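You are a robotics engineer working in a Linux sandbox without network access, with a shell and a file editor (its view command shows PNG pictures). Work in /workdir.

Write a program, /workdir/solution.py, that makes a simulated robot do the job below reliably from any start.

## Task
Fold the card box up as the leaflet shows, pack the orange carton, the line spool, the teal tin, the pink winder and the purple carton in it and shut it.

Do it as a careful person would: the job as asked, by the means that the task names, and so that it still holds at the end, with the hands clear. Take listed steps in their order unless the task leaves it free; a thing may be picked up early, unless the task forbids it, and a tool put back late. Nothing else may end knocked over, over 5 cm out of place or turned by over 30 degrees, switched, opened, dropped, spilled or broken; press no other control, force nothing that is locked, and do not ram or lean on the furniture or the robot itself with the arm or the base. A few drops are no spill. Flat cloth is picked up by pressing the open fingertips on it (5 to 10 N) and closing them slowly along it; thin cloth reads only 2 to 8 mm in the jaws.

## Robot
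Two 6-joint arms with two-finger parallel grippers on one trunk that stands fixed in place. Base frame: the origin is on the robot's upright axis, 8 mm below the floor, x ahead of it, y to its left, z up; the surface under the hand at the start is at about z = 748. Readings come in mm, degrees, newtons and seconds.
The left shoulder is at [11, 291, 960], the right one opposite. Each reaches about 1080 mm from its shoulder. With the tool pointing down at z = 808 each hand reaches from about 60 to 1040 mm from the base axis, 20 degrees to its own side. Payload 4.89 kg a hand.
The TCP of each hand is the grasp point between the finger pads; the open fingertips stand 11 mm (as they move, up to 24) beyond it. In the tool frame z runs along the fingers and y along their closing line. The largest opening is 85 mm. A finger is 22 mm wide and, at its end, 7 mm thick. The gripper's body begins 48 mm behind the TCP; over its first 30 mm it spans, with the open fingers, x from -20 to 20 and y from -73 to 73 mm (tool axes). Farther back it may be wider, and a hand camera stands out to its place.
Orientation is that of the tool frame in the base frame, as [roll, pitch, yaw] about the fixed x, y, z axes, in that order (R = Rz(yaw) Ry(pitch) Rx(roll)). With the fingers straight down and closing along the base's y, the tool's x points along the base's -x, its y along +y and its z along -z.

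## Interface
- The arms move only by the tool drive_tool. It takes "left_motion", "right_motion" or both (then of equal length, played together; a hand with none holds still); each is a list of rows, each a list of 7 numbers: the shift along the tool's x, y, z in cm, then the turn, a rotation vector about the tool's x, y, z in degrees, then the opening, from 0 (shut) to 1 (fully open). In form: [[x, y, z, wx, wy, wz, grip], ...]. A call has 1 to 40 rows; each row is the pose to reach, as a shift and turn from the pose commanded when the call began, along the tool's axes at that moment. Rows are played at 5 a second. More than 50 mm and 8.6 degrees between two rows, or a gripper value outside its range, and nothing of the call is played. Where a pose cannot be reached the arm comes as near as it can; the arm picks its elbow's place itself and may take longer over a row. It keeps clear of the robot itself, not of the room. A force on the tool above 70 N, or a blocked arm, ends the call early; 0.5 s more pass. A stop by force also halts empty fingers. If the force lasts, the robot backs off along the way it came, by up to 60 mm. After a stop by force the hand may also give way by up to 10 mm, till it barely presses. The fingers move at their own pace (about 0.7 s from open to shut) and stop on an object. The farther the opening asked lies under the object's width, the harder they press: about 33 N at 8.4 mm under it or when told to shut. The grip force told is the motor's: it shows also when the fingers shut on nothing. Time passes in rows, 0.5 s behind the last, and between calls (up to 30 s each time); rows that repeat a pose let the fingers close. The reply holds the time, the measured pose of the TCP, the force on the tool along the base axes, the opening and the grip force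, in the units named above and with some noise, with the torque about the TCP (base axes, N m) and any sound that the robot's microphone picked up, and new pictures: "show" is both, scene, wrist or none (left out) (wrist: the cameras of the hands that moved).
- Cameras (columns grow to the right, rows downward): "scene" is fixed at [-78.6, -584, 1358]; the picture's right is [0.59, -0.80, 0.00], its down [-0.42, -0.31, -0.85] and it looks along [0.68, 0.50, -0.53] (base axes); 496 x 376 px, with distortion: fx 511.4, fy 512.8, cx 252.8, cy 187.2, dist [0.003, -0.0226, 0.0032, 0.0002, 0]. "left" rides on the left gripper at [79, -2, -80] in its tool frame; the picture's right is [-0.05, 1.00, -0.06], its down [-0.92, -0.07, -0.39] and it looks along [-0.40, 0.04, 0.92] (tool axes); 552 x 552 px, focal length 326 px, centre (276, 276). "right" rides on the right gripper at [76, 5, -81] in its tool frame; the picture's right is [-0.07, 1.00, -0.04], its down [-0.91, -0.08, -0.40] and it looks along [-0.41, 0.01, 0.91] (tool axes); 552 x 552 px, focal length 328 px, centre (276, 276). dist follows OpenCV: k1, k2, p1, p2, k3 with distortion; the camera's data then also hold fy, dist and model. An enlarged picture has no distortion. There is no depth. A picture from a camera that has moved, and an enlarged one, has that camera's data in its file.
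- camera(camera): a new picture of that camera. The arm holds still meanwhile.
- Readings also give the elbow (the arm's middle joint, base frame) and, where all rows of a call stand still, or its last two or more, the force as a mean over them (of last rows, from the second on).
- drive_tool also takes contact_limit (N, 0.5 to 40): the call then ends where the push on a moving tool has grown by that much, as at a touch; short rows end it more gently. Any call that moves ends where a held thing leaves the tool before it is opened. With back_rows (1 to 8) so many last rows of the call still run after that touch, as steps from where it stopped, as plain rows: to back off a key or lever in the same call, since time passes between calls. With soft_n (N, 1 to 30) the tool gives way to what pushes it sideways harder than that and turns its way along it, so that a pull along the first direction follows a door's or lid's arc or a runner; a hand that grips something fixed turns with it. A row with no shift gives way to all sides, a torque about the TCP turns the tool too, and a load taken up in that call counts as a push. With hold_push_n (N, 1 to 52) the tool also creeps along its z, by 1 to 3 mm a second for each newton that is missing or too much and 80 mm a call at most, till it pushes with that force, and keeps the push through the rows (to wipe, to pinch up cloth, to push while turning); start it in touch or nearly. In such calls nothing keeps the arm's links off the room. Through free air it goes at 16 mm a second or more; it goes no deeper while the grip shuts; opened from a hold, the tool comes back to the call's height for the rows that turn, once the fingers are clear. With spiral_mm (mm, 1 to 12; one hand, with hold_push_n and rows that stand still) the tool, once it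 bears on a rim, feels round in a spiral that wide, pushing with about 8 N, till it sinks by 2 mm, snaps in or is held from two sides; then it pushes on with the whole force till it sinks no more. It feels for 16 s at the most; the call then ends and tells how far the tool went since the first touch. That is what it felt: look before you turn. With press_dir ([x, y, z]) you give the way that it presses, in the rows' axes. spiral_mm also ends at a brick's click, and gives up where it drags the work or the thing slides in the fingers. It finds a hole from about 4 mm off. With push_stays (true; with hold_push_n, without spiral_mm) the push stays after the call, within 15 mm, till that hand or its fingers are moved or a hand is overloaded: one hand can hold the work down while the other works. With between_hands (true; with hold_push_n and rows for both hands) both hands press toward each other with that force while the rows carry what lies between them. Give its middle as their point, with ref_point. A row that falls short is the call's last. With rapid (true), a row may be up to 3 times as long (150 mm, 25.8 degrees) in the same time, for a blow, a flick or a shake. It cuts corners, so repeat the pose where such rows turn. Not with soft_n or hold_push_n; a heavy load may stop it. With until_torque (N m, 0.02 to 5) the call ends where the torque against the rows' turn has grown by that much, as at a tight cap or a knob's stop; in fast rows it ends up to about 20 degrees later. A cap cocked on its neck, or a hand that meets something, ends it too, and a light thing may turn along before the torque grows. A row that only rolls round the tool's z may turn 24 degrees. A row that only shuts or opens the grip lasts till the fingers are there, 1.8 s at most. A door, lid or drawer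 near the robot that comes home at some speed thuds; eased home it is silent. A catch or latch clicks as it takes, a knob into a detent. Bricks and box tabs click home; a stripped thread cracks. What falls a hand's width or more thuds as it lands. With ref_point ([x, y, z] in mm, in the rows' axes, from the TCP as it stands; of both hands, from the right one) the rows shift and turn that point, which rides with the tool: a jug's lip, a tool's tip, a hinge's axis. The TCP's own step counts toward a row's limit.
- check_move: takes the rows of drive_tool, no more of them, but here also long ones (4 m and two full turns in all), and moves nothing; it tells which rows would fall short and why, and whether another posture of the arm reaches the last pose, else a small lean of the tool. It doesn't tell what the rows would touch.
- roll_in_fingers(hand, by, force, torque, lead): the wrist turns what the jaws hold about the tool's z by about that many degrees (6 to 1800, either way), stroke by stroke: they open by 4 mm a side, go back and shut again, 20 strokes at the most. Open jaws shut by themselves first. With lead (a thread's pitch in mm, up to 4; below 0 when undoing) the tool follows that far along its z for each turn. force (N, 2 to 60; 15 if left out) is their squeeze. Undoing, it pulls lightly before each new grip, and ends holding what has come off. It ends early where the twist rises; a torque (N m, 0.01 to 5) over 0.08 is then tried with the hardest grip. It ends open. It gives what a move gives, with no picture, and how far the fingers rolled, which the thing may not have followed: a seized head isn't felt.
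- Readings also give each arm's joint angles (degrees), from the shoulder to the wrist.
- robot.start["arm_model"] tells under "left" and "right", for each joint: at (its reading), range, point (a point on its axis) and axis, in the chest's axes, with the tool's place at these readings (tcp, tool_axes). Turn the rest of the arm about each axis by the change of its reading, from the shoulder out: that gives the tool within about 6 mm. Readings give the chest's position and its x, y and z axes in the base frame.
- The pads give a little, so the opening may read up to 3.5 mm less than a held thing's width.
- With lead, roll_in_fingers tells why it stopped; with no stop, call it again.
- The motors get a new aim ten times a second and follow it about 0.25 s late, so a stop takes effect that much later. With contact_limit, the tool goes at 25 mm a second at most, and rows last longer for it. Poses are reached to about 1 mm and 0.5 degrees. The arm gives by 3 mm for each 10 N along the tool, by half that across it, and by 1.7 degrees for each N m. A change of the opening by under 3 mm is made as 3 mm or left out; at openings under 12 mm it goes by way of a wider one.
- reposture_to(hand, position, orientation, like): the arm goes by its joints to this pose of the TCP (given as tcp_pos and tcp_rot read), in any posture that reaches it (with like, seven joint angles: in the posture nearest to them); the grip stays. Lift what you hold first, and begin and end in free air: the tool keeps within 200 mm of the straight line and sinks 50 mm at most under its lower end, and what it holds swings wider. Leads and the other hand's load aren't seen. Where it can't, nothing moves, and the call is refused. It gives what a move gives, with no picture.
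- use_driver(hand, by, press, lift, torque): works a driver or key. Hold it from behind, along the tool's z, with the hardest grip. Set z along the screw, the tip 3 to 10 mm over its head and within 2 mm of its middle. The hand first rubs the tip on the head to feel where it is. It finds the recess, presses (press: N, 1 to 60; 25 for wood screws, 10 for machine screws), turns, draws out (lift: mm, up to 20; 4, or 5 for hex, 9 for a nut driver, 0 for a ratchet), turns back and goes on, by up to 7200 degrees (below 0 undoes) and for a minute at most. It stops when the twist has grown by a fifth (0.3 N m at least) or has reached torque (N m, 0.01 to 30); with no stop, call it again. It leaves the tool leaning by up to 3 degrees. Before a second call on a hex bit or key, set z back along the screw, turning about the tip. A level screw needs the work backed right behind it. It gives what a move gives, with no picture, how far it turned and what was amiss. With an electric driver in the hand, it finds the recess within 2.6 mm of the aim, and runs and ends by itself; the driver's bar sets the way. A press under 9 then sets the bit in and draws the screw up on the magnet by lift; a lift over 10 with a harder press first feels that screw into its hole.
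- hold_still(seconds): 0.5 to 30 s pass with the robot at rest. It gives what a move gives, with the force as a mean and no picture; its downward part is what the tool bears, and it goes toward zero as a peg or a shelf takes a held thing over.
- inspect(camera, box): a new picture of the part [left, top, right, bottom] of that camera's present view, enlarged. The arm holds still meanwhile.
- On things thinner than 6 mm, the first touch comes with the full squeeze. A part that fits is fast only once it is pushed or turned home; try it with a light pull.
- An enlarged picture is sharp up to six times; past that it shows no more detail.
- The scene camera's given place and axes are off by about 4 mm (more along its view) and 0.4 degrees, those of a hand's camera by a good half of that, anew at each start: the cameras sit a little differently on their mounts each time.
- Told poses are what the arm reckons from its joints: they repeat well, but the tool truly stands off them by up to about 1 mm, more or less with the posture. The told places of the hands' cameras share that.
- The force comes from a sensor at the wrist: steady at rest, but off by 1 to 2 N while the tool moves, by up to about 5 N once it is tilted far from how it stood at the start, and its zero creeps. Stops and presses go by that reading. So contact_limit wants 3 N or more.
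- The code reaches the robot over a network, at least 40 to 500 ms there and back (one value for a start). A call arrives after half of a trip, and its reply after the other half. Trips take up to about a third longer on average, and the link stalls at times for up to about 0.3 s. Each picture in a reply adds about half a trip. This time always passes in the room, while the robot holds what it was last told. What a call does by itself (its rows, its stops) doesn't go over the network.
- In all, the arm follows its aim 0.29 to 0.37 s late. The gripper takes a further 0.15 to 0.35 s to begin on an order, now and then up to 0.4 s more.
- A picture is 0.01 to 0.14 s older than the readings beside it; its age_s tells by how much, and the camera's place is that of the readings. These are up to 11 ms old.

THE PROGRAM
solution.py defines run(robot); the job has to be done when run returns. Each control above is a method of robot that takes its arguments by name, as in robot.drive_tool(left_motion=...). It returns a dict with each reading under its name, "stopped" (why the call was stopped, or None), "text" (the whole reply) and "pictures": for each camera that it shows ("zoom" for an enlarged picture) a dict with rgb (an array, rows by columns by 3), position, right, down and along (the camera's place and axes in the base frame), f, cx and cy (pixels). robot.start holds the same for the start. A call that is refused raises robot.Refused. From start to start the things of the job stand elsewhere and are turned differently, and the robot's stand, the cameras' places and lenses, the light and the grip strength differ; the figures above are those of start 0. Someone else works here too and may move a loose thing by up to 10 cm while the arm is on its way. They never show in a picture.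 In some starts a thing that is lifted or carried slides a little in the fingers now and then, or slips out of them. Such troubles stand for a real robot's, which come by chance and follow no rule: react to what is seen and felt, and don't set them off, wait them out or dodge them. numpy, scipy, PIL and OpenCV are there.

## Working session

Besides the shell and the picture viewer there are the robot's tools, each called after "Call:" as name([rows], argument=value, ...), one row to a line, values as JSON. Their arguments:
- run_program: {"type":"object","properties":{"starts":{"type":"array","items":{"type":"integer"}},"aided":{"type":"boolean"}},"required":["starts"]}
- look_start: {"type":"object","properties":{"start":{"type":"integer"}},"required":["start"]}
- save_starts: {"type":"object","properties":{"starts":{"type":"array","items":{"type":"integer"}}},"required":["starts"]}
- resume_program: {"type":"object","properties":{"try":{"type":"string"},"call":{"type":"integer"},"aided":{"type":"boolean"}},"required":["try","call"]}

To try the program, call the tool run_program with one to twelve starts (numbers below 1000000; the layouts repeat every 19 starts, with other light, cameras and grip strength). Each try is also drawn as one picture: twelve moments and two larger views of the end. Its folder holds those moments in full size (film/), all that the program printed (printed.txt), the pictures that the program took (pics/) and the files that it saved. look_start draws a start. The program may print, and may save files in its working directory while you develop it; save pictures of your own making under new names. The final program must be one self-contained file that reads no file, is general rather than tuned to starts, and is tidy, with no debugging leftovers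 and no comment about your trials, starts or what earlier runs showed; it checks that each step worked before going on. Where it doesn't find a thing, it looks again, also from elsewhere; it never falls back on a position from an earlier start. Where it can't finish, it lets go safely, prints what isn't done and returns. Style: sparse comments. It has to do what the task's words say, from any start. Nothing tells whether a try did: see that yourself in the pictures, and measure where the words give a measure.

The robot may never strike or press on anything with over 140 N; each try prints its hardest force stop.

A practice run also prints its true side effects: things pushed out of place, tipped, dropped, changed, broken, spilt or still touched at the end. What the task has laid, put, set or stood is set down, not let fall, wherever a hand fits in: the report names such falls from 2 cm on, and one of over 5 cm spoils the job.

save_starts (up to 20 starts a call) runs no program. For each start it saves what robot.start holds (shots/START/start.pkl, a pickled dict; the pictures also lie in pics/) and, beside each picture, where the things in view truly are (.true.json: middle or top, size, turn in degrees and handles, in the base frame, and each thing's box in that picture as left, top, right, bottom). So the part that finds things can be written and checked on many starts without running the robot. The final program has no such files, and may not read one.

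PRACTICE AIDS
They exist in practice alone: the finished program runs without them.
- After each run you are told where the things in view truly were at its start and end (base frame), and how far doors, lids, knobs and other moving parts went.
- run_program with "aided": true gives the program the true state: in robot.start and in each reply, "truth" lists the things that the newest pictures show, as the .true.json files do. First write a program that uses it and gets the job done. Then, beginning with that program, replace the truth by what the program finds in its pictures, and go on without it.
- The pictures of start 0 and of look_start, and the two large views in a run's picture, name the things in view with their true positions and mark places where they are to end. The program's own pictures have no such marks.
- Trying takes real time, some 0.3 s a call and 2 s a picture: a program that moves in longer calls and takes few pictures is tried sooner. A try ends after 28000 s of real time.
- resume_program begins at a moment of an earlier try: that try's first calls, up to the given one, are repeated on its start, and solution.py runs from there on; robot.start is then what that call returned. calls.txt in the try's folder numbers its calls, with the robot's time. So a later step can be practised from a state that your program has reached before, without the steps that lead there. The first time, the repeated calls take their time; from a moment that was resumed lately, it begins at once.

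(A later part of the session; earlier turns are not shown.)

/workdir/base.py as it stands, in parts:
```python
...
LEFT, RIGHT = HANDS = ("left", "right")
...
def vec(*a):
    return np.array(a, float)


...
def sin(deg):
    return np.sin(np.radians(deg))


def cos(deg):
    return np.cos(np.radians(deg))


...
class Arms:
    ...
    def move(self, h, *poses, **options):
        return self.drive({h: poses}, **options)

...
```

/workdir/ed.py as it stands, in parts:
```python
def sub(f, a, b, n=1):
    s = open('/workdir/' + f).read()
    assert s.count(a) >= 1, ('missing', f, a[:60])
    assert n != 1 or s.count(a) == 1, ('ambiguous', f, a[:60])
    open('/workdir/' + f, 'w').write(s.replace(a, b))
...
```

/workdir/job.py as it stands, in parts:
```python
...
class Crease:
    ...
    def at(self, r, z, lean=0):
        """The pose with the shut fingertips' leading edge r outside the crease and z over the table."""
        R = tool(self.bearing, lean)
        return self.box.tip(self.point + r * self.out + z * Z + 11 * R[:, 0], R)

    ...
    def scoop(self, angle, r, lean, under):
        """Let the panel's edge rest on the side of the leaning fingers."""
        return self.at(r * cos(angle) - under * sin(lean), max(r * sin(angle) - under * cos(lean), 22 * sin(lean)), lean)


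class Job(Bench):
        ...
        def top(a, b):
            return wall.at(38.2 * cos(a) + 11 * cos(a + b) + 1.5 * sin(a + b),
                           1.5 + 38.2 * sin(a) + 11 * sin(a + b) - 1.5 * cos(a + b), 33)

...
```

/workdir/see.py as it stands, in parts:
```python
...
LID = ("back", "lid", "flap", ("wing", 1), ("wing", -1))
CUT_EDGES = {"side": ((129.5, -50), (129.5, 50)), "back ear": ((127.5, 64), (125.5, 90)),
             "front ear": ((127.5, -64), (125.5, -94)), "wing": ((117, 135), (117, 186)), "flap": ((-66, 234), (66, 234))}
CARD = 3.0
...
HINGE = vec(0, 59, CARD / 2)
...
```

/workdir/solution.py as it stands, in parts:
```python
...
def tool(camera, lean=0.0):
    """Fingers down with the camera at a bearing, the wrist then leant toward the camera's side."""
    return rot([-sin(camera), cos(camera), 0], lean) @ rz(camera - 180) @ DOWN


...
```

```bash
cd /workdir && sed -n 420,830p job.py
```

```text
        s = SIGN[h]
        arc = [self.box.tip(HINGE + rot(X, a) @ vec(35 * s, 115, 0) + vec(0, -22, 5), tool(90 - 90 * s, 20), 30)
               for a in np.linspace(self.folds.get("back", 0) + 14, 7, 7)]
        self.travel({h: arc[0]})
        self.tipped = True
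        self.move(h, *arc, step=10)
        self.press(h, (35 * s, 152), 90 - 90 * s)

    def prise(self, h, panel, angle, push, drag):
        """Start a fold by lifting the panel's edge off the table, unless it is off already."""
        d = panel.depth
        self.travel({h: panel.at(d + 8, 50)})
        for push in push * vec(1, 1.25, 1.5):
            self.move(h, panel.at(d + 8, 6), step=20)
            idle = self.force(h)
            self.move(h, panel.at(d + 7, 0), panel.at(d + 3, 0), panel.rub(0, push, drag), step=3)
            flat = (self.force(h) - idle) @ panel.box.R @ panel.out > 5
            if flat:
                panel.point += panel.out * ((panel.box.local(self.fingertip(h)) - panel.point) @ panel.out - 11 - d)
            self.move(h, *[panel.rub(a, push, drag) for a in range(0, angle + 1, 5)], step=4)
            lifted = norm(self.force(h) - idle) > 4
            self.move(h, panel.at(d + 8, d * sin(angle) + 4), step=12)
            if lifted or not flat:
                return
        raise Missed("the panel's edge does not come off the table")

    def overfold(self, h, panel, seconds, lean):
        d = panel.depth
        self.prise(h, panel, 60, 19, 4.2)
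        self.move(h, panel.at(d + 8, 20, 15), panel.at(d + 4, 7, 15),
                  *[panel.face(a, 0.73 * d, np.interp(a, (120, 165), (15, lean))) for a in np.linspace(15, 167.5, 19)],
                  step=8)
        self.pause(seconds)
        self.move(h, *[panel.face(a, 0.73 * d, lean) for a in np.linspace(151, 70, 6)], panel.at(28, 58), step=15)

    def hands_at(self, s):
        """The hand that folds a side; the other one holds the floor down."""
        h = LEFT if s * sin(self.box.yaw) > 0 else RIGHT
        sign = -SIGN[h]
        away = sign * np.clip(sign * wrap(self.box.yaw + 90 + 90 * s), 55, 150)
        self.rest(h)
        self.hold(OTHER[h], (-35 * s, 0), away - self.box.yaw)
        return h

    def square_up(self, h):
        return self.turn_box(h, 90 * np.sign(sin(self.box.yaw)))

    def raise_side(self):
        raised = [s for s in (1, -1) if self.folds.get(("side", s))]
        if raised:
            self.square_up(RIGHT)
        else:
            self.locate(RIGHT)
            if self.clear_space():
                self.locate(RIGHT)
        s = -raised[0] if raised else 1 if cos(self.box.yaw) < 0 else -1
        h = self.hands_at(s)
        self.overfold(h, Crease(self.box, (91.5 * s, 0), 90 - 90 * s, 38), 8, 15)
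        self.release(OTHER[h])
        side, *_ = self.measure(h, {("side", s): 93, ("back ear", s): -38, ("front ear", s): -38})
        if side < 86:
            self.folds["side", s] = 0
            raise Missed("the side does not stay up")

    def turn_ears(self, s):
        self.square_up(RIGHT)
        h = self.hands_at(s)
        R = tool(90 - 90 * s)
        for end in (1, -1):
            def bear(angle, z=6):
                along, normal = vec(-sin(angle), cos(angle), 0), vec(cos(angle), sin(angle), 0)
                half = max(abs(normal) @ (11, 6.5, 0), abs(normal) @ (7, 12.5, 0))
                return self.box.tip(vec(s, end, 1) * (vec(92.5, 56, z) + 31 * along + (half + 1.5) * normal), R)

            self.travel({h: bear(-62, 50)})
            self.move(h, bear(-62, 9), step=20)
            # The fingers rise on the way, to lift the ear over the slot in the floor.
            self.move(h, *[bear(a, np.interp(a, (55, 112, 160), (5, 16, 7))) for a in np.linspace(-48, 168, 16)],
                      step=12, wait=12)
            self.move(h, *[bear(a) for a in np.linspace(153, 75, 6)], bear(75, 55), step=25)
        self.right_side(h, s)
        self.release(OTHER[h])
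        angles = self.measure(h, {("side", s): 90, ("back ear", s): 90, ("front ear", s): 90})
        expect(min(angles) > 83, "an ear does not stay in")

    def right_side(self, h, s):
        side = Crease(self.box, (91.5 * s, 0), 90 - 90 * s, 38)
        self.move(h, side.at(25, 55), side.at(22, 26), step=40)
        self.move(h, side.at(0, 26), step=5)
        self.move(h, side.at(8, 26), side.at(16, 26), side.at(25, 60), step=20)

    def raise_front(self):
        self.turn_box(RIGHT, -10)
        self.rest(RIGHT)
        self.hold(LEFT, (0, 20), 90, 30, 50)
        self.headroom, self.clicked = 130, False
        edge = Crease(self.box, (0, -98), -90, 42.5)
        self.prise(RIGHT, edge, 50, 16, 5)
        wall = Crease(self.box, (0, edge.point[1] + 39), -90, 81.5)
        self.move(RIGHT, wall.at(90, 20, 10), wall.at(86, 4.5, 10), step=12)
        self.move(RIGHT, *[wall.scoop(7 + 28 * t, 78 - 3 * t, 10 + 25 * t, 6 + 6 * t) for t in np.linspace(0, 1, 8)],
                  *[wall.face(a, 70, 35) for a in range(40, 101, 10)], step=7)
        self.move(RIGHT, *[wall.at(1.5 * cos(a) - 35 * sin(a), 40.5 + 35 * cos(a) + 1.5 * sin(a), 35 - a / 5)
                           for a in range(30, 81, 10)], step=7)
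        self.move(RIGHT, wall.at(-10, 75, 25), wall.at(55, 80, 25), step=20)
        self.release(LEFT)
        self.folds.update(front=47, top=25)
        expect(likeness([self.locate(RIGHT)], self.box, {}, ["inner"]) < 0.4, "the front wall still lies flat")

    def tuck_front(self):
        """The right hand bends the wall's top over and keeps it so, while the left one tucks the inner wall in."""
        wall = Crease(self.box, (0, -59.8), -90, 81.5)
        self.travel({RIGHT: wall.at(75, 80, 33)})
        self.hold(LEFT, (0, 20), 90, 30, 50)

        def top(a, b):
            return wall.at(38.2 * cos(a) + 11 * cos(a + b) + 1.5 * sin(a + b),
                           1.5 + 38.2 * sin(a) + 11 * sin(a + b) - 1.5 * cos(a + b), 33)

        self.move(RIGHT, wall.at(55, 45, 33), *[top(a, 25) for a in range(40, 91, 10)], top(90, 40), top(90, 57), step=8)
        self.move(RIGHT, self.box.tip([0, -58.1, 29.5], tool(-90, 33)), step=3)
        expect(self.force(RIGHT)[2] > 12, "the front wall does not stand")
        self.release(LEFT, 45)
        inner = Crease(self.box, (0, -59.8), 90, 37)

        def tuck(a, r, deeper=0.0):
            return inner.at(6.3 + r * sin(a) + 1.5 * cos(a) - deeper * cos(20),
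                            39 + max(a - 82, 0) / 10 - r * cos(a) + 1.5 * sin(a) + deeper * sin(20), 20)

        self.move(LEFT, inner.at(60, 80, 20), inner.at(24, 80, 20), step=20, wait=2)
        self.move(LEFT, *[tuck(a, 36.8, 6 + (a - 70) / 12) for a in range(130, 69, -10)], step=6)
        self.move(LEFT, *[tuck(a, 31) for a in range(60, 29, -10)], step=5)
        for y, z in (8, 14.5), (-2, 14.5), (-8, 14.5), (-14, 14.5), (-10, 7), (2, 12), (-16, 12), (-14, 4):
            if not self.clicked:
                self.move(LEFT, inner.at(y, z, 20), step=2)
        self.move(LEFT, inner.at(18, 12, 20), inner.at(40, 50, 20), step=5)
        self.rest(LEFT)
        self.release(RIGHT)

    def roll_front(self):
        if not self.clicked:
            self.turn_box(RIGHT, -10)
            self.tuck_front()
        expect(self.clicked, "the front wall's tabs do not click home")
        self.folds.update({"front": 90, "top": 90, "inner": 90, ("front ear", 1): 90, ("front ear", -1): 90})
        self.locate(RIGHT)
        self.travel({RIGHT: self.box.tip([0, -56.5, 55], tool(-90))})
        self.move(RIGHT, self.box.tip([0, -56.5, 31], tool(-90)), step=4, wait=5)
        expect(self.force(RIGHT)[2] > 12 and self.fingertip(RIGHT)[2] < self.table + 43, "the front wall is not rolled")
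        self.middle, self.sweep = vec(0, 80, 0), 183
        self.centre[0] -= np.clip(0.3 * (self.centre[0] - 650), -40, 40)

    def raise_back(self):
        """Crease the back wall by tipping the tray up over the lid, which is held flat."""
        def grip(angle):
            return HINGE + rot(X, -angle) @ vec(-91.5, -44, 11.5), tool(90, np.interp(angle, (0, 70, 97), (-30, 40, 52)))

        self.turn_box(RIGHT, 45)
        tilt = 0.8 * self.folds.get("back", 0)
        self.rest(RIGHT)
        self.headroom, self.focus, self.postures = 170, 75, [{"back": a} for a in range(0, 50, 12)]
        self.hold_lid(LEFT)
        self.pinch(RIGHT, *grip(tilt))
        self.move(RIGHT, *[self.box.tip(*grip(a)) for a in np.linspace(tilt + 5, 97, 19)], wait=2)
        self.move(RIGHT, *[self.box.tip(*grip(a)) for a in np.linspace(90, 42, 8)])
        self.let_go(RIGHT)
        self.release(LEFT)
        self.locate(RIGHT)
        expect(self.folds["back"] > 26, "the back wall does not stay up")

    def fold_wing(self, h):
        s = SIGN[h]
        self.turn_box(RIGHT, 45)
        self.rest(h)
        self.hold_lid(OTHER[h])
        self.overfold(h, Crease(self.box, (87 * s, 158), 90 - 90 * s, 30), 3, 0)
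        self.release(OTHER[h])
        wing, = self.measure(RIGHT, {("wing", s): 94})
        expect(wing > 85, "the lid's wing does not stay in")

    def fold_flap(self):
        """Take the flap by its faces and bend it over, with the lid bearing on the table."""
        def grip(back, slope):
            return HINGE + rot(X, back) @ vec(0, 146.3, 0) + rot(X, slope) @ (12 * Y), rot(X, slope - 90) @ tool(180)

        self.turn_box(RIGHT, 45)
        flap, = self.measure(RIGHT, {"flap": 0})
        back = self.folds["back"]
        self.rest(LEFT, aside=400, height=300)
        self.pinch(RIGHT, *grip(back, back + max(flap, 10)))
        way = [self.box.tip(*grip(*angles)) for angles in np.linspace((back, back + max(flap, 10)), (1.5, 80), 8)]
        self.tipped = True
        self.move(RIGHT, *way, *[self.box.tip(*grip(1.5, a)) for a in np.linspace(87, 130, 7)], wait=3, show="wrist")
        self.move(RIGHT, *[self.box.tip(*grip(*angles)) for angles in np.linspace((1.5, 95), (back, back + 64), 7)])
        self.let_go(RIGHT)
        self.tipped = False
        flap, = self.measure(RIGHT, {"flap": 64})
        expect(flap > 50, "the lid's flap does not stay in")
        self.focus, self.postures = 30, [{"back": self.folds["back"]}]

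    def measure(self, h, meant):
        """Look at the box and tell at what angles the panels stand that are meant to stand so."""
        self.folds.update(meant)
        view = self.locate(h)
        for name in meant:
            self.folds[name] = fold_angle(view, self.box, self.folds, name)
        return [self.folds[name] for name in meant]

    def breadth(self, name):
        return SIZES[name][1] * self.scales.get(name, 1)

    def span(self, name):
        """From where to where a packed thing reaches along the box."""
        thing = self.where(name)
        turn = thing.yaw - self.box.yaw
        half = thing.radius if thing.round else (abs(thing.length * cos(turn)) + abs(thing.width * sin(turn))) / 2
        return self.box.local(thing.foot)[0] + vec(-half, half)

    def slot(self, thing):
        """Where a thing goes: the long carton along the back, the others in a row before it."""
        half = thing.width / 2
        if thing.name == ORANGE:
            return thing.length / 2 - 79, 48 - half
        if thing.name == SPOOL:
            return half - 73, -12
        if thing.name == TIN:
            return self.span(SPOOL)[1] + 19 + half, -12
        if thing.name == WINDER:
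            return 73 - half, 2
        return (self.span(TIN)[1] + self.span(WINDER)[0]) / 2, -9

    def berth(self, thing, across):
        """A thing's slot, or the nearest place where it and the fingers fit: the spot and the camera's bearing."""
        slot, usual = vec(*self.slot(thing), CARD), 0 if thing.name in (ORANGE, PURPLE) else 90
        spots, ways = grid(slot, 140, 80, 2).reshape(-1, 3), []
        for camera in usual, 90 - usual:
            ring = solid(SPOOL, 0.04)[::2] * (1, 1, 0)
            body = ring if thing.round else ring / abs(ring).max(1, keepdims=True)
            body = body * (thing.length, thing.width, 0) / 2 @ rz(camera + 90 * (thing.name == PURPLE))
            points = spots[:, None] + np.r_[body, finger_spots(camera, across + 2)]
            room = np.minimum(self.room_at(self.box.point(points), thing, True), 51 - spots[:, 1] - body[:, 1].max())
            merit = np.minimum(room, 2) - norm(spots - slot, axis=1) / 100 - 0.3 * (camera != usual)
            ways.append((merit.max(), camera, spots[merit.argmax()]))
        _, camera, spot = max(ways, key=lambda way: way[0])
        return self.box.point(spot), camera

    def nudge(self, h, name, way, to):
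        """Push a packed thing along the box with shut fingers, till its near edge is there."""
        x, y = self.span(name)[int(way < 0)] - 16 * way, self.box.local(self.things[name].foot)[1]
        fingers, R = vec(x, y, 7) + finger_spots(90, 0), tool(-90)
        if (to - x) * way < 17 or self.room_at(self.box.point(fingers), self.things[name], True) < -3:
            return
        self.rest(OTHER[h])
        self.travel({h: self.box.tip([x, y, 45], R)})
        self.lower(h, self.box.tip([x, y, 7], R))
        self.move(h, self.box.tip([to - 12.5 * way, y, 7], R), step=4)
        self.move(h, self.box.tip([to - 15 * way, y, 7], R), self.box.tip([to - 15 * way, y, 50], R), step=15)
        self.things[name].foot += self.box.R[:, 0] * (to - x - 16 * way)
        self.locate(h)

    def make_room(self, h):
        """Push the row's things apart to leave a gap for the last one."""
        row = self.breadth(SPOOL) + self.breadth(TIN)
        for _ in range(4):
            left, right = self.span(TIN)[1], self.span(WINDER)[0]
            lack = self.breadth(PURPLE) + 8 - (right - left)
            if lack < 3:
                return
            if left > row - 78:
                self.nudge(h, TIN, -1, max(left - lack, row - 81))
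            else:
                self.nudge(h, WINDER, 1, min(right + lack, 83 - self.breadth(WINDER)))

    def pack(self, name):
        h = LEFT
        self.locate(h)
        for _ in range(3):
            thing = self.where(name)
            if self.inside(thing):
                off = abs(self.box.local(thing.foot)[:2] - self.slot(thing))
                straight = thing.round or abs(wrap(thing.yaw - self.box.yaw - 90 * (name != ORANGE), 180)) < 12
                if name in self.placed or straight and all(off < (8, 20)) or self.plan_grip(thing).room < 2:
                    break
            h = self.put_in(name)
        expect(self.inside(self.where(name)), f"the {name} is not in the box")
        if name == TIN:
            row = sum(map(self.breadth, (SPOOL, TIN)))
            self.nudge(h, TIN, -1, row - np.clip(row + self.breadth(PURPLE) + self.breadth(WINDER) - 64, 72, 81))

    def put_in(self, name):
        if name == PURPLE and not self.inside(self.where(name)):
            self.make_room(LEFT)
        thing, grip = self.approach(name)
        h = grip.hand
        spot, camera = self.berth(thing, grip.across)
        self.placed.discard(name)
        self.grasp(thing, grip)
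        grip = grip._replace(R=self.box.R @ tool(-90 if camera else 90 + 90 * SIGN[h]))
        self.carry(grip, *self.detour(thing.foot, spot), spot, show="wrist")
        below = self.fingertip(h) - grip.height * Z
        held = find_things([self.view(h)], below[2]).get(name)
        if held and norm(held.foot - below) < 25:
            spot -= grip.R[:, 0] * ((held.foot - below) @ grip.R[:, 0])
        self.set_down(grip, thing.at(spot, self.box.yaw + camera + 90 * (name == PURPLE)))
        self.placed.add(name)
        self.locate(h)
        return h

    def shut(self):
        contents = find_things([self.locate(LEFT)], self.table + CARD)
        if self.folds["back"] < 72 or len(contents) > 1:
            for name in SIZES:
                if name in self.things and not self.inside(self.things[name]):
                    self.attempt(self.pack, name)
            self.turn_box(LEFT, -10)
            self.postures = [dict(back=a, lid=b) for a, b in ((88, 92), (52, 53), (50, 28), (36, 25), (38, 0))]
            self.slides, self.headroom = [0, -14, -28, -42], 195
            self.tuck_lid()
        else:
            self.travel({LEFT: self.box.tip([0, 0, 75], tool(90, 30))})
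        self.rest(RIGHT)
        self.move(LEFT, *[self.box.tip([0, y, 70], tool(90, 30)) for y in (-2, -48)], step=15)
        self.move(LEFT, self.box.tip([0, -50, 45], tool(90, 30)), step=3)
        # Seen from behind, a lid that stands ajar hides the front wall.
        view, = self.look({LEFT: self.box.tip([0, 120, 175], tool(90, 27), 85)})
        expect(self.fit_box(view, self.box) and self.folds["back"] > 78
               and likeness([view], self.box, {**self.folds, "back": 87, "lid": 93}, ("front", "top")) > 0.5,
               "the lid does not stay shut")
        self.rest(*HANDS)

    def tuck_lid(self):
        """The left hand brings the lid over and holds its back edge, while the right one leads the flap in."""
        front, back = tool(-90, 33), tool(90, 30)
        at = self.box.tip

        def push(wall, lid, r, under=0):
            a = wall + lid
            p = vec(0, 59 + 38 * cos(wall) + r * cos(a) + 1.5 * sin(a), 1.5 + 38 * sin(wall) + r * sin(a) - 1.5 * cos(a))
            return at(p + 11 * back[:, 0] + under * back[:, 2], back)

        def guide(y, z):
            return Crease(self.box, (0, 0), -90, 0).at(1 - y, z, 10)

        def flap(lid, fold):
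            a = 90 + lid + fold
            return guide(59 - 108.3 * sin(lid) + 16 * cos(a) + 1.5 * sin(a),
                         39.5 + 108.3 * cos(lid) + 16 * sin(a) - 1.5 * cos(a))

        self.rest(RIGHT)
        self.travel({LEFT: at([0, 225, 50], back)})
        self.travel({RIGHT: at([0, -61, 52], front)})
        self.move(RIGHT, at([0, -58.5, 32], front), step=4)
        expect(self.force(RIGHT)[2] > 10, "the front wall is not held")
        self.move(LEFT, *[push(a, 0, 108, 14) for a in range(25, 56, 10)], *[push(a, 0, 94) for a in range(60, 91, 10)],
                  step=15)
        self.move(LEFT, *[push(90, a, 94 - a / 2) for a in np.linspace(7, 55, 8)], step=10)
        self.move(LEFT, *[push(90, a, 70) for a in (40, 20, 0, -20)], push(50, 20, 12), step=20)
        self.move(LEFT, *[push(a, 25, 12) for a in range(55, 91, 7)], push(90, 42, 11), push(90, 58, 11), step=6)
        self.move(LEFT, at([0, 57.3, 30.5], back), step=3)
        expect(self.force(LEFT)[2] > 10, "the lid is not held")
        self.move(RIGHT, at([0, -66, 50], front), guide(-80, 70), guide(-65, 125), guide(-27, 125), step=20)
        self.move(RIGHT, flap(52, 30), flap(56, 45), flap(59, 65), step=8)
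        self.move(RIGHT, flap(62, 85), flap(66, 103), step=3)
        self.move(RIGHT, flap(75, 108), step=3)
        self.move(RIGHT, guide(-46, 36), step=3)
        self.move(LEFT, at([0, 60, 52], back), at([0, 30, 70], back), at([0, 0, 68], back), step=15)
        self.move(LEFT, at([0, 0, 54], back), step=3)
        self.move(RIGHT, guide(-50, 45), guide(-60, 46), guide(-80, 60), step=4)
        idle = self.force(LEFT)[2]
        self.move(LEFT, at([0, -2, 47], back), step=2)
        expect(self.force(LEFT)[2] < idle + 6.5, "the flap does not go in")

    def steps(self):
        return [("find the blank", self.find_blank),
                ("raise the first side", self.raise_side),
                ("raise the second side", self.raise_side),
                ("turn two ears in", self.turn_ears, 1),
                ("turn the other ears in", self.turn_ears, -1),
                ("raise the front wall", self.raise_front),
                ("roll the front wall", self.roll_front),
                ("raise the back wall", self.raise_back),
                ("fold one wing of the lid in", self.fold_wing, RIGHT),
                ("fold the other wing in", self.fold_wing, LEFT),
                ("fold the lid's flap in", self.fold_flap),
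                ("turn the box for packing", self.turn_box, LEFT, -90),
                *[(f"pack the {name}", self.pack, name) for name in SIZES],
                ("shut the lid", self.shut)]


def run(robot):
    job = Job(robot)
    steps = job.steps()
    for done, (_, *step) in enumerate(steps):
        try:
            job.attempt(*step)
        except Exception as trouble:
            job.retreat()
            print(f"Stopped: {trouble}. Not done: {', '.join(name for name, *_ in steps[done:])}.")
            return
    print("The box is folded, packed and shut.")
```

```bash
cd /workdir && cat dev.py; cat ed.py; ./mk final; python3 -m pyflakes solution.py; awk 'length>120{print FILENAME": "FNR": "length}' solution.py
```

```text
# ---- development harness ----
import pickle, sys, base64, zlib, time, traceback
TR = {}; NC = [0]; VIEWS = []; JOB = [None]
def log(*a):
    with open("log.txt", "a") as f: print(*a, file=f)
def upd(r):
    seen = {}
    for t in r.get("truth", []):
        TR[t["name"]] = t; seen[t["name"]] = t
    return seen
def short(n):
    return "".join(w[0] for w in n.split()[2:]).upper() if n != "card box lid" else "LID"
def L(a, d=0): return ",".join("%.*f" % (d, x) for x in a)
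def angles(seen): return " ".join("%s=%d" % (short(n), t["now"]) for n, t in sorted(seen.items()) if "now" in t and abs(t["now"]) >= 1)
class Spy:
    def __init__(self, robot):
        self.r = robot; self.start = robot.start; self.Refused = robot.Refused
    def __getattr__(self, name):
        f = getattr(self.r, name)
        def call(**kw):
            fr = sys._getframe(1); names = []
            while fr and fr.f_code.co_name not in ("attempt", "run", "spied"):
                if fr.f_code.co_name not in ("drive", "move"): names.append(fr.f_code.co_name)
                fr = fr.f_back
            if names and names[0] in SHOW and name == "drive_tool": kw.setdefault("show", SHOW[names[0]])
            try: r = f(**kw)
            finally: NC[0] += 1
            j = JOB[0]; j.last = r; seen = upd(r)
            B = j.box or Frame([0, 0, 742], 0)
            s = "%d t%.0f %s" % (NC[0], r["time"], "<".join(names[:3]))
            for h in HANDS:
                if h + "_motion" in kw or norm(j.force(h)) > 6:
                    s += " %s[%s] F[%s] w%.1f/%.0f" % (h[0].upper() if h + "_motion" in kw else h[0], L(B.local(j.fingertip(h)), 1), L(j.force(h) @ B.R), j.width(h), r[h + "_finger_force"])
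            if names and names[0] == 'prise': s += ' lean ' + L(split(B.R.T @ j.pose('left' if 'left_motion' in kw else 'right')[1])[:2], 1)
            if seen and r.get("pictures"):
                s += " | " + angles(seen)
                if "card box" in seen:
                    b = seen["card box"]; s += " box[%s] %.1f tilt%d" % (L(B.local(b["centre"])), wrap(b["yaw"] - B.yaw), b["tilt"])
            log(s)
            ex = [l for l in r["text"].split("\n") if not l.startswith(("time", "left_", "right_", "chest", "left joints", "right joints", "taken")) and "of its own" not in l and not l.startswith("stops so far")]
            if ex: log("   !", " / ".join(ex).replace("; the commanded pose now lies on the row's line, as far along as the tool got", "").replace("the force on the tool changed by as much as was asked", "touch"))
            return r
        return call
SHOW = {}
_fit = Bench.fit_box
def fit_box(self, view, frame, *a):
    pre = dict(self.folds)
    ok = _fit(self, view, frame, *a)
    b = TR.get("card box")
    VIEWS.append(dict(call=NC[0], last=self.last, mount=view.mount, offset=view.offset.copy(), guess=(frame.o.copy(), frame.yaw), box=(self.box.o.copy(), self.box.yaw), folds=pre, truth=dict(TR), ok=ok))
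    log("   fit", ok, "like %.2f/%.2f" % (likeness([view], self.box, self.folds, LID), likeness([view], self.box, self.folds)), "at", L(self.box.o), "%.0f" % self.box.yaw, "back %.0f" % self.folds.get("back", 0), "err " + L([*self.box.local(b["centre"])[:2], wrap(b["yaw"] - self.box.yaw)], 1) if b else "")
    return ok
Bench.fit_box = fit_box
_fa = fold_angle
def fold_angle(view, frame, folds, name):
    a = _fa(view, frame, folds, name); log("   angle", name, a); return a
_ft = find_things
def find_things(views, z):
    f = _ft(views, z); j = JOB[0]; seen = {t["name"]: t for t in j.last.get("truth", [])}
    if len(views) == 1 and "back" in j.folds and z > j.table + 2:
        log("   things", " ".join("%s[%s]" % (n[:4], L(j.box.local(t["centre"])) + (" y%d" % wrap(t["yaw"] - j.box.yaw, 90) if n not in (SPOOL, TIN) else "") + (" TILT%d" % t["tilt"] if t["tilt"] else "") + (" e" + L((f[n].foot - t["centre"]) @ j.box.R[:, :2]) if n in f else " unseen")) for n, t in seen.items() if n in SIZES and abs(j.box.local(t["centre"])[:2]).max() < 100))
    return f
_fs = fit_solid; SOLIDS = []
def fit_solid(views, name, near, scale):
    t = _fs(views, name, near, scale); j = JOB[0]; T = TR.get(SPOOL if name == LINE else name)
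    SOLIDS.append(dict(call=NC[0], views=[v.__dict__ for v in views], name=name, near=near, scale=scale, truth=T, table=j.table, box=(j.box.o.copy(), j.box.yaw)))
    pickle.dump(SOLIDS, open("solids.pkl", "wb"))
    log("   solid", name, "true", T and (L(j.box.local(T["centre"])), T["tilt"]), "fit", t and (L(j.box.local(t.middle)), round(np.degrees(np.arccos(abs(t.axes[2, 2])))), "doubt %.2f" % t.doubt))
    return t
_carry = Bench.carry; DROPS = []
def carry(self, grip, *spots, **options):
    if DROPS and options.get("show") and self.held[0] == DROPS[0][0]:
        _, x, y, z, lean, *cam = DROPS.pop(0); h = grip.hand; assert abs(lean) <= 55 and z >= 45; grip = grip._replace(R=tool(*cam)) if cam else grip
        _carry(self, grip, *spots[:-1], self.box.point([x, y, 0])); R = grip.R @ rot(Y, lean); w = self.cmd[h][2]
        self.move(h, tip(self.box.point([x, y, z + 25]), grip.R, w), tip(self.box.point([x, y, z + 25]), R, w), tip(self.box.point([x, y, z]), R, w), step=5, contact_limit=8)
        self.move(h, tip(self.box.point([x, y, z]), R, w + 20), wait=3)
        self.move(h, tip(self.box.point([x, y, 120]), R, w + 20), tip(self.box.point([x, y, 120]), grip.R, w + 20))
        MISSES[0] -= 1
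        raise Missed("test drop")
    return _carry(self, grip, *spots, **options)
Bench.carry = carry
_attempt = Bench.attempt
def attempt(self, step, *args):
    def spied(*a):
        try: return step(*a)
        except (Missed, self.robot.Refused) as e:
            log("   MISSED", NC[0], step.__name__, a, e); print("missed", NC[0], step.__name__, a, str(e)[:90]); MISSES[0] += 1
            if MISSES[0] > MAXMISS: raise SystemError("too many")
            raise
    return _attempt(self, spied, *args)
Bench.attempt = attempt
MISSES = [0]; MAXMISS = 3; STATE = []; STOP = 99
def run(robot):
    robot = Spy(robot); upd(robot.start)
    job = JOB[0] = Job(robot)
    first = 0
    if STATE:
        first, NC[0], d, tr = min([pickle.loads(zlib.decompress(base64.b64decode(s))) for s in STATE], key=lambda s: sum(norm(s[2]["cmd"][h][0] - job.cmd[h][0]) for h in HANDS)); TR.update(tr)
        d["box"] = Frame(*d["box"]); d["things"] = {t[0]: Thing(*t) for t in d["things"]}
        d["spots"] = grid(d["spots"], 520, 520, 5); d["room"] = d["room"].astype(float)
        job.__dict__.update(d)
        if "scales" not in d: job.scales = {n: t.scale for n, t in job.things.items()}
    try:
        for k, (name, *step) in list(enumerate(job.steps()))[first:STOP]:
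            log("== step", k, name, "call", NC[0])
            if k:
                d = {a: b for a, b in job.__dict__.items() if a not in ("robot", "last", "sight")}
                d.update(box=(job.box.o, job.box.yaw), things=[(t.name, t.foot, t.yaw, t.scale) for t in job.things.values()], spots=job.spots[104, 104], room=np.uint8(np.minimum(job.room, 255)))
                pickle.dump((k, NC[0], d, TR), open("state%d.pkl" % k, "wb"))
            job.attempt(*step)
            if not k: log("   centre", L(job.centre), "blank", L(job.box.point(BLANK_MIDDLE)), "offset", job.offset[LEFT][2], list(job.things))
        print("finished")
    except Exception as e:
        print("ENDED in step", k, repr(e)[:100]); log("ENDED", "" if isinstance(e, (SystemError, Missed)) else traceback.format_exc())
    print("t=%.0f" % job.last["time"], angles(TR))
    pickle.dump(VIEWS, open("views.pkl", "wb"))
def sub(f, a, b, n=1):
    s = open('/workdir/' + f).read()
    assert s.count(a) >= 1, ('missing', f, a[:60])
    assert n != 1 or s.count(a) == 1, ('ambiguous', f, a[:60])
    open('/workdir/' + f, 'w').write(s.replace(a, b))
def method(f, name, new):
    """Replace a function or method by new text."""
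    import re
    s = open('/workdir/' + f).read()
    m = re.search(r'^( *)def %s\(' % name, s, re.M); ind = m.group(1)
    e = re.search(r'\n+(?= {0,%d}\S)' % len(ind), s[m.end():])
    end = m.end() + e.start() if e else len(s.rstrip())
    open('/workdir/' + f, 'w').write(s[:m.start()] + new.strip('\n') + s[end:])
solution.py: 295: 122
solution.py: 1064: 121
solution.py: 1202: 121
solution.py: 1238: 121
solution.py: 1420: 121
python3.13: No module named pyflakes
```

```bash
cd /workdir && mkdir -p old/v50 && cp base.py see.py things.py job.py old/v50/ && python3 - <<'E'
from ed import *
sub('see.py','''CUT_EDGES = {"side": ((129.5, -50), (129.5, 50)), "back ear": ((127.5, 64), (125.5, 90)),
             "front ear": ((127.5, -64), (125.5, -94)), "wing": ((117, 135), (117, 186)), "flap": ((-66, 234), (66, 234))}''',
'''CUT_EDGES = {"side": ((129.5, -50), (129.5, 50)), "wing": ((117, 135), (117, 186)), "flap": ((-66, 234), (66, 234)),
             "back ear": ((127.5, 64), (125.5, 90)), "front ear": ((127.5, -64), (125.5, -94))}''')
sub('job.py','''        return self.at(r * cos(angle) - under * sin(lean), max(r * sin(angle) - under * cos(lean), 22 * sin(lean)), lean)''',
'''        z = max(r * sin(angle) - under * cos(lean), 22 * sin(lean))
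        return self.at(r * cos(angle) - under * sin(lean), z, lean)''')
sub('job.py','''        self.move(RIGHT, wall.at(55, 45, 33), *[top(a, 25) for a in range(40, 91, 10)], top(90, 40), top(90, 57), step=8)''',
'''        self.move(RIGHT, wall.at(55, 45, 33), *[top(a, 25) for a in range(40, 91, 10)], top(90, 40), top(90, 57),
                  step=8)''')
sub('job.py',''' for a in np.linspace(87, 130, 7)], wait=3, show="wrist")''',''' for a in np.linspace(87, 130, 7)], wait=3)''')
sub('job.py','''            a = wall + lid
            p = vec(0, 59 + 38 * cos(wall) + r * cos(a) + 1.5 * sin(a), 1.5 + 38 * sin(wall) + r * sin(a) - 1.5 * cos(a))
''','''            p = HINGE + rot(X, wall) @ (38 * Y) + rot(X, wall + lid) @ vec(0, r, -1.5)
''')
E
python3 - <<'E'
import numpy as np
from scipy.spatial.transform import Rotation as Rot
s=lambda d:np.sin(np.radians(d));c=lambda d:np.cos(np.radians(d))
rot=lambda d:Rot.from_rotvec([d,0,0],degrees=True).as_matrix()
w,l,r=70,33,94;a=w+l
print([0, 59 + 38 * c(w) + r * c(a) + 1.5 * s(a), 1.5 + 38 * s(w) + r * s(a) - 1.5 * c(a)], np.array([0,59,1.5])+rot(w)@[0,38,0]+rot(a)@[0,r,-1.5])
E
./mk final; awk 'length>120{print FILENAME": "FNR": "length}' solution.py; wc solution.py
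python3 - <<'E'
import ast,re,collections
src=open('/workdir/solution.py').read(); t=ast.parse(src)
names=collections.Counter(re.findall(r'[A-Za-z_]\w*',src))
for n in ast.walk(t):
    if isinstance(n,(ast.FunctionDef,ast.ClassDef)) and names[n.name]<2: print('unused def',n.name)
    if isinstance(n,ast.FunctionDef):
        st={x.id for x in ast.walk(n) if isinstance(x,ast.Name) and isinstance(x.ctx,ast.Store)}|{a.arg for a in n.args.args}
        ld={x.id for x in ast.walk(n) if isinstance(x,ast.Name) and isinstance(x.ctx,ast.Load)}
        u=st-ld-{'_','self'}
        if u: print(n.name,u)
at_s={x.attr for x in ast.walk(t) if isinstance(x,ast.Attribute) and isinstance(x.ctx,ast.Store)}
at_l={x.attr for x in ast.walk(t) if isinstance(x,ast.Attribute) and isinstance(x.ctx,ast.Load)}
print(at_s-at_l)
for n in t.body:
    if isinstance(n,ast.Assign):
        for x in ast.walk(n):
            if isinstance(x,ast.Name) and isinstance(x.ctx,ast.Store) and names[x.id]<2: print('unused',x.id)
E
```

```text
[0, np.float64(52.31292143522995), np.float64(129.13653226119243)] [  0.          52.31292144 129.13653226]
solution.py: 1240: 121
 1483  9119 72560 solution.py
unused def run
set()
```

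```bash
cd /workdir && sed -n 1238,1241p solution.py && python3 - <<'E'
from ed import *
sub('job.py','''            return HINGE + rot(X, -angle) @ vec(-91.5, -44, 11.5), tool(90, np.interp(angle, (0, 70, 97), (-30, 40, 52)))''',
'''            lean = np.interp(angle, (0, 70, 97), (-30, 40, 52))
            return HINGE + rot(X, -angle) @ vec(-91.5, -44, 11.5), tool(90, lean)''')
E
./mk final; awk 'length>120{print FILENAME": "FNR": "length}' solution.py; tail -15 solution.py; grep -c "truth\|pickle\|open(" solution.py
```

```text
        """Crease the back wall by tipping the tray up over the lid, which is held flat."""
        def grip(angle):
            return HINGE + rot(X, -angle) @ vec(-91.5, -44, 11.5), tool(90, np.interp(angle, (0, 70, 97), (-30, 40, 52)))

                *[(f"pack the {name}", self.pack, name) for name in SIZES],
                ("shut the lid", self.shut)]


def run(robot):
    job = Job(robot)
    steps = job.steps()
    for done, (_, *step) in enumerate(steps):
        try:
            job.attempt(*step)
        except Exception as trouble:
            job.retreat()
            print(f"Stopped: {trouble}. Not done: {', '.join(name for name, *_ in steps[done:])}.")
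            return
    print("The box is folded, packed and shut.")
0
```

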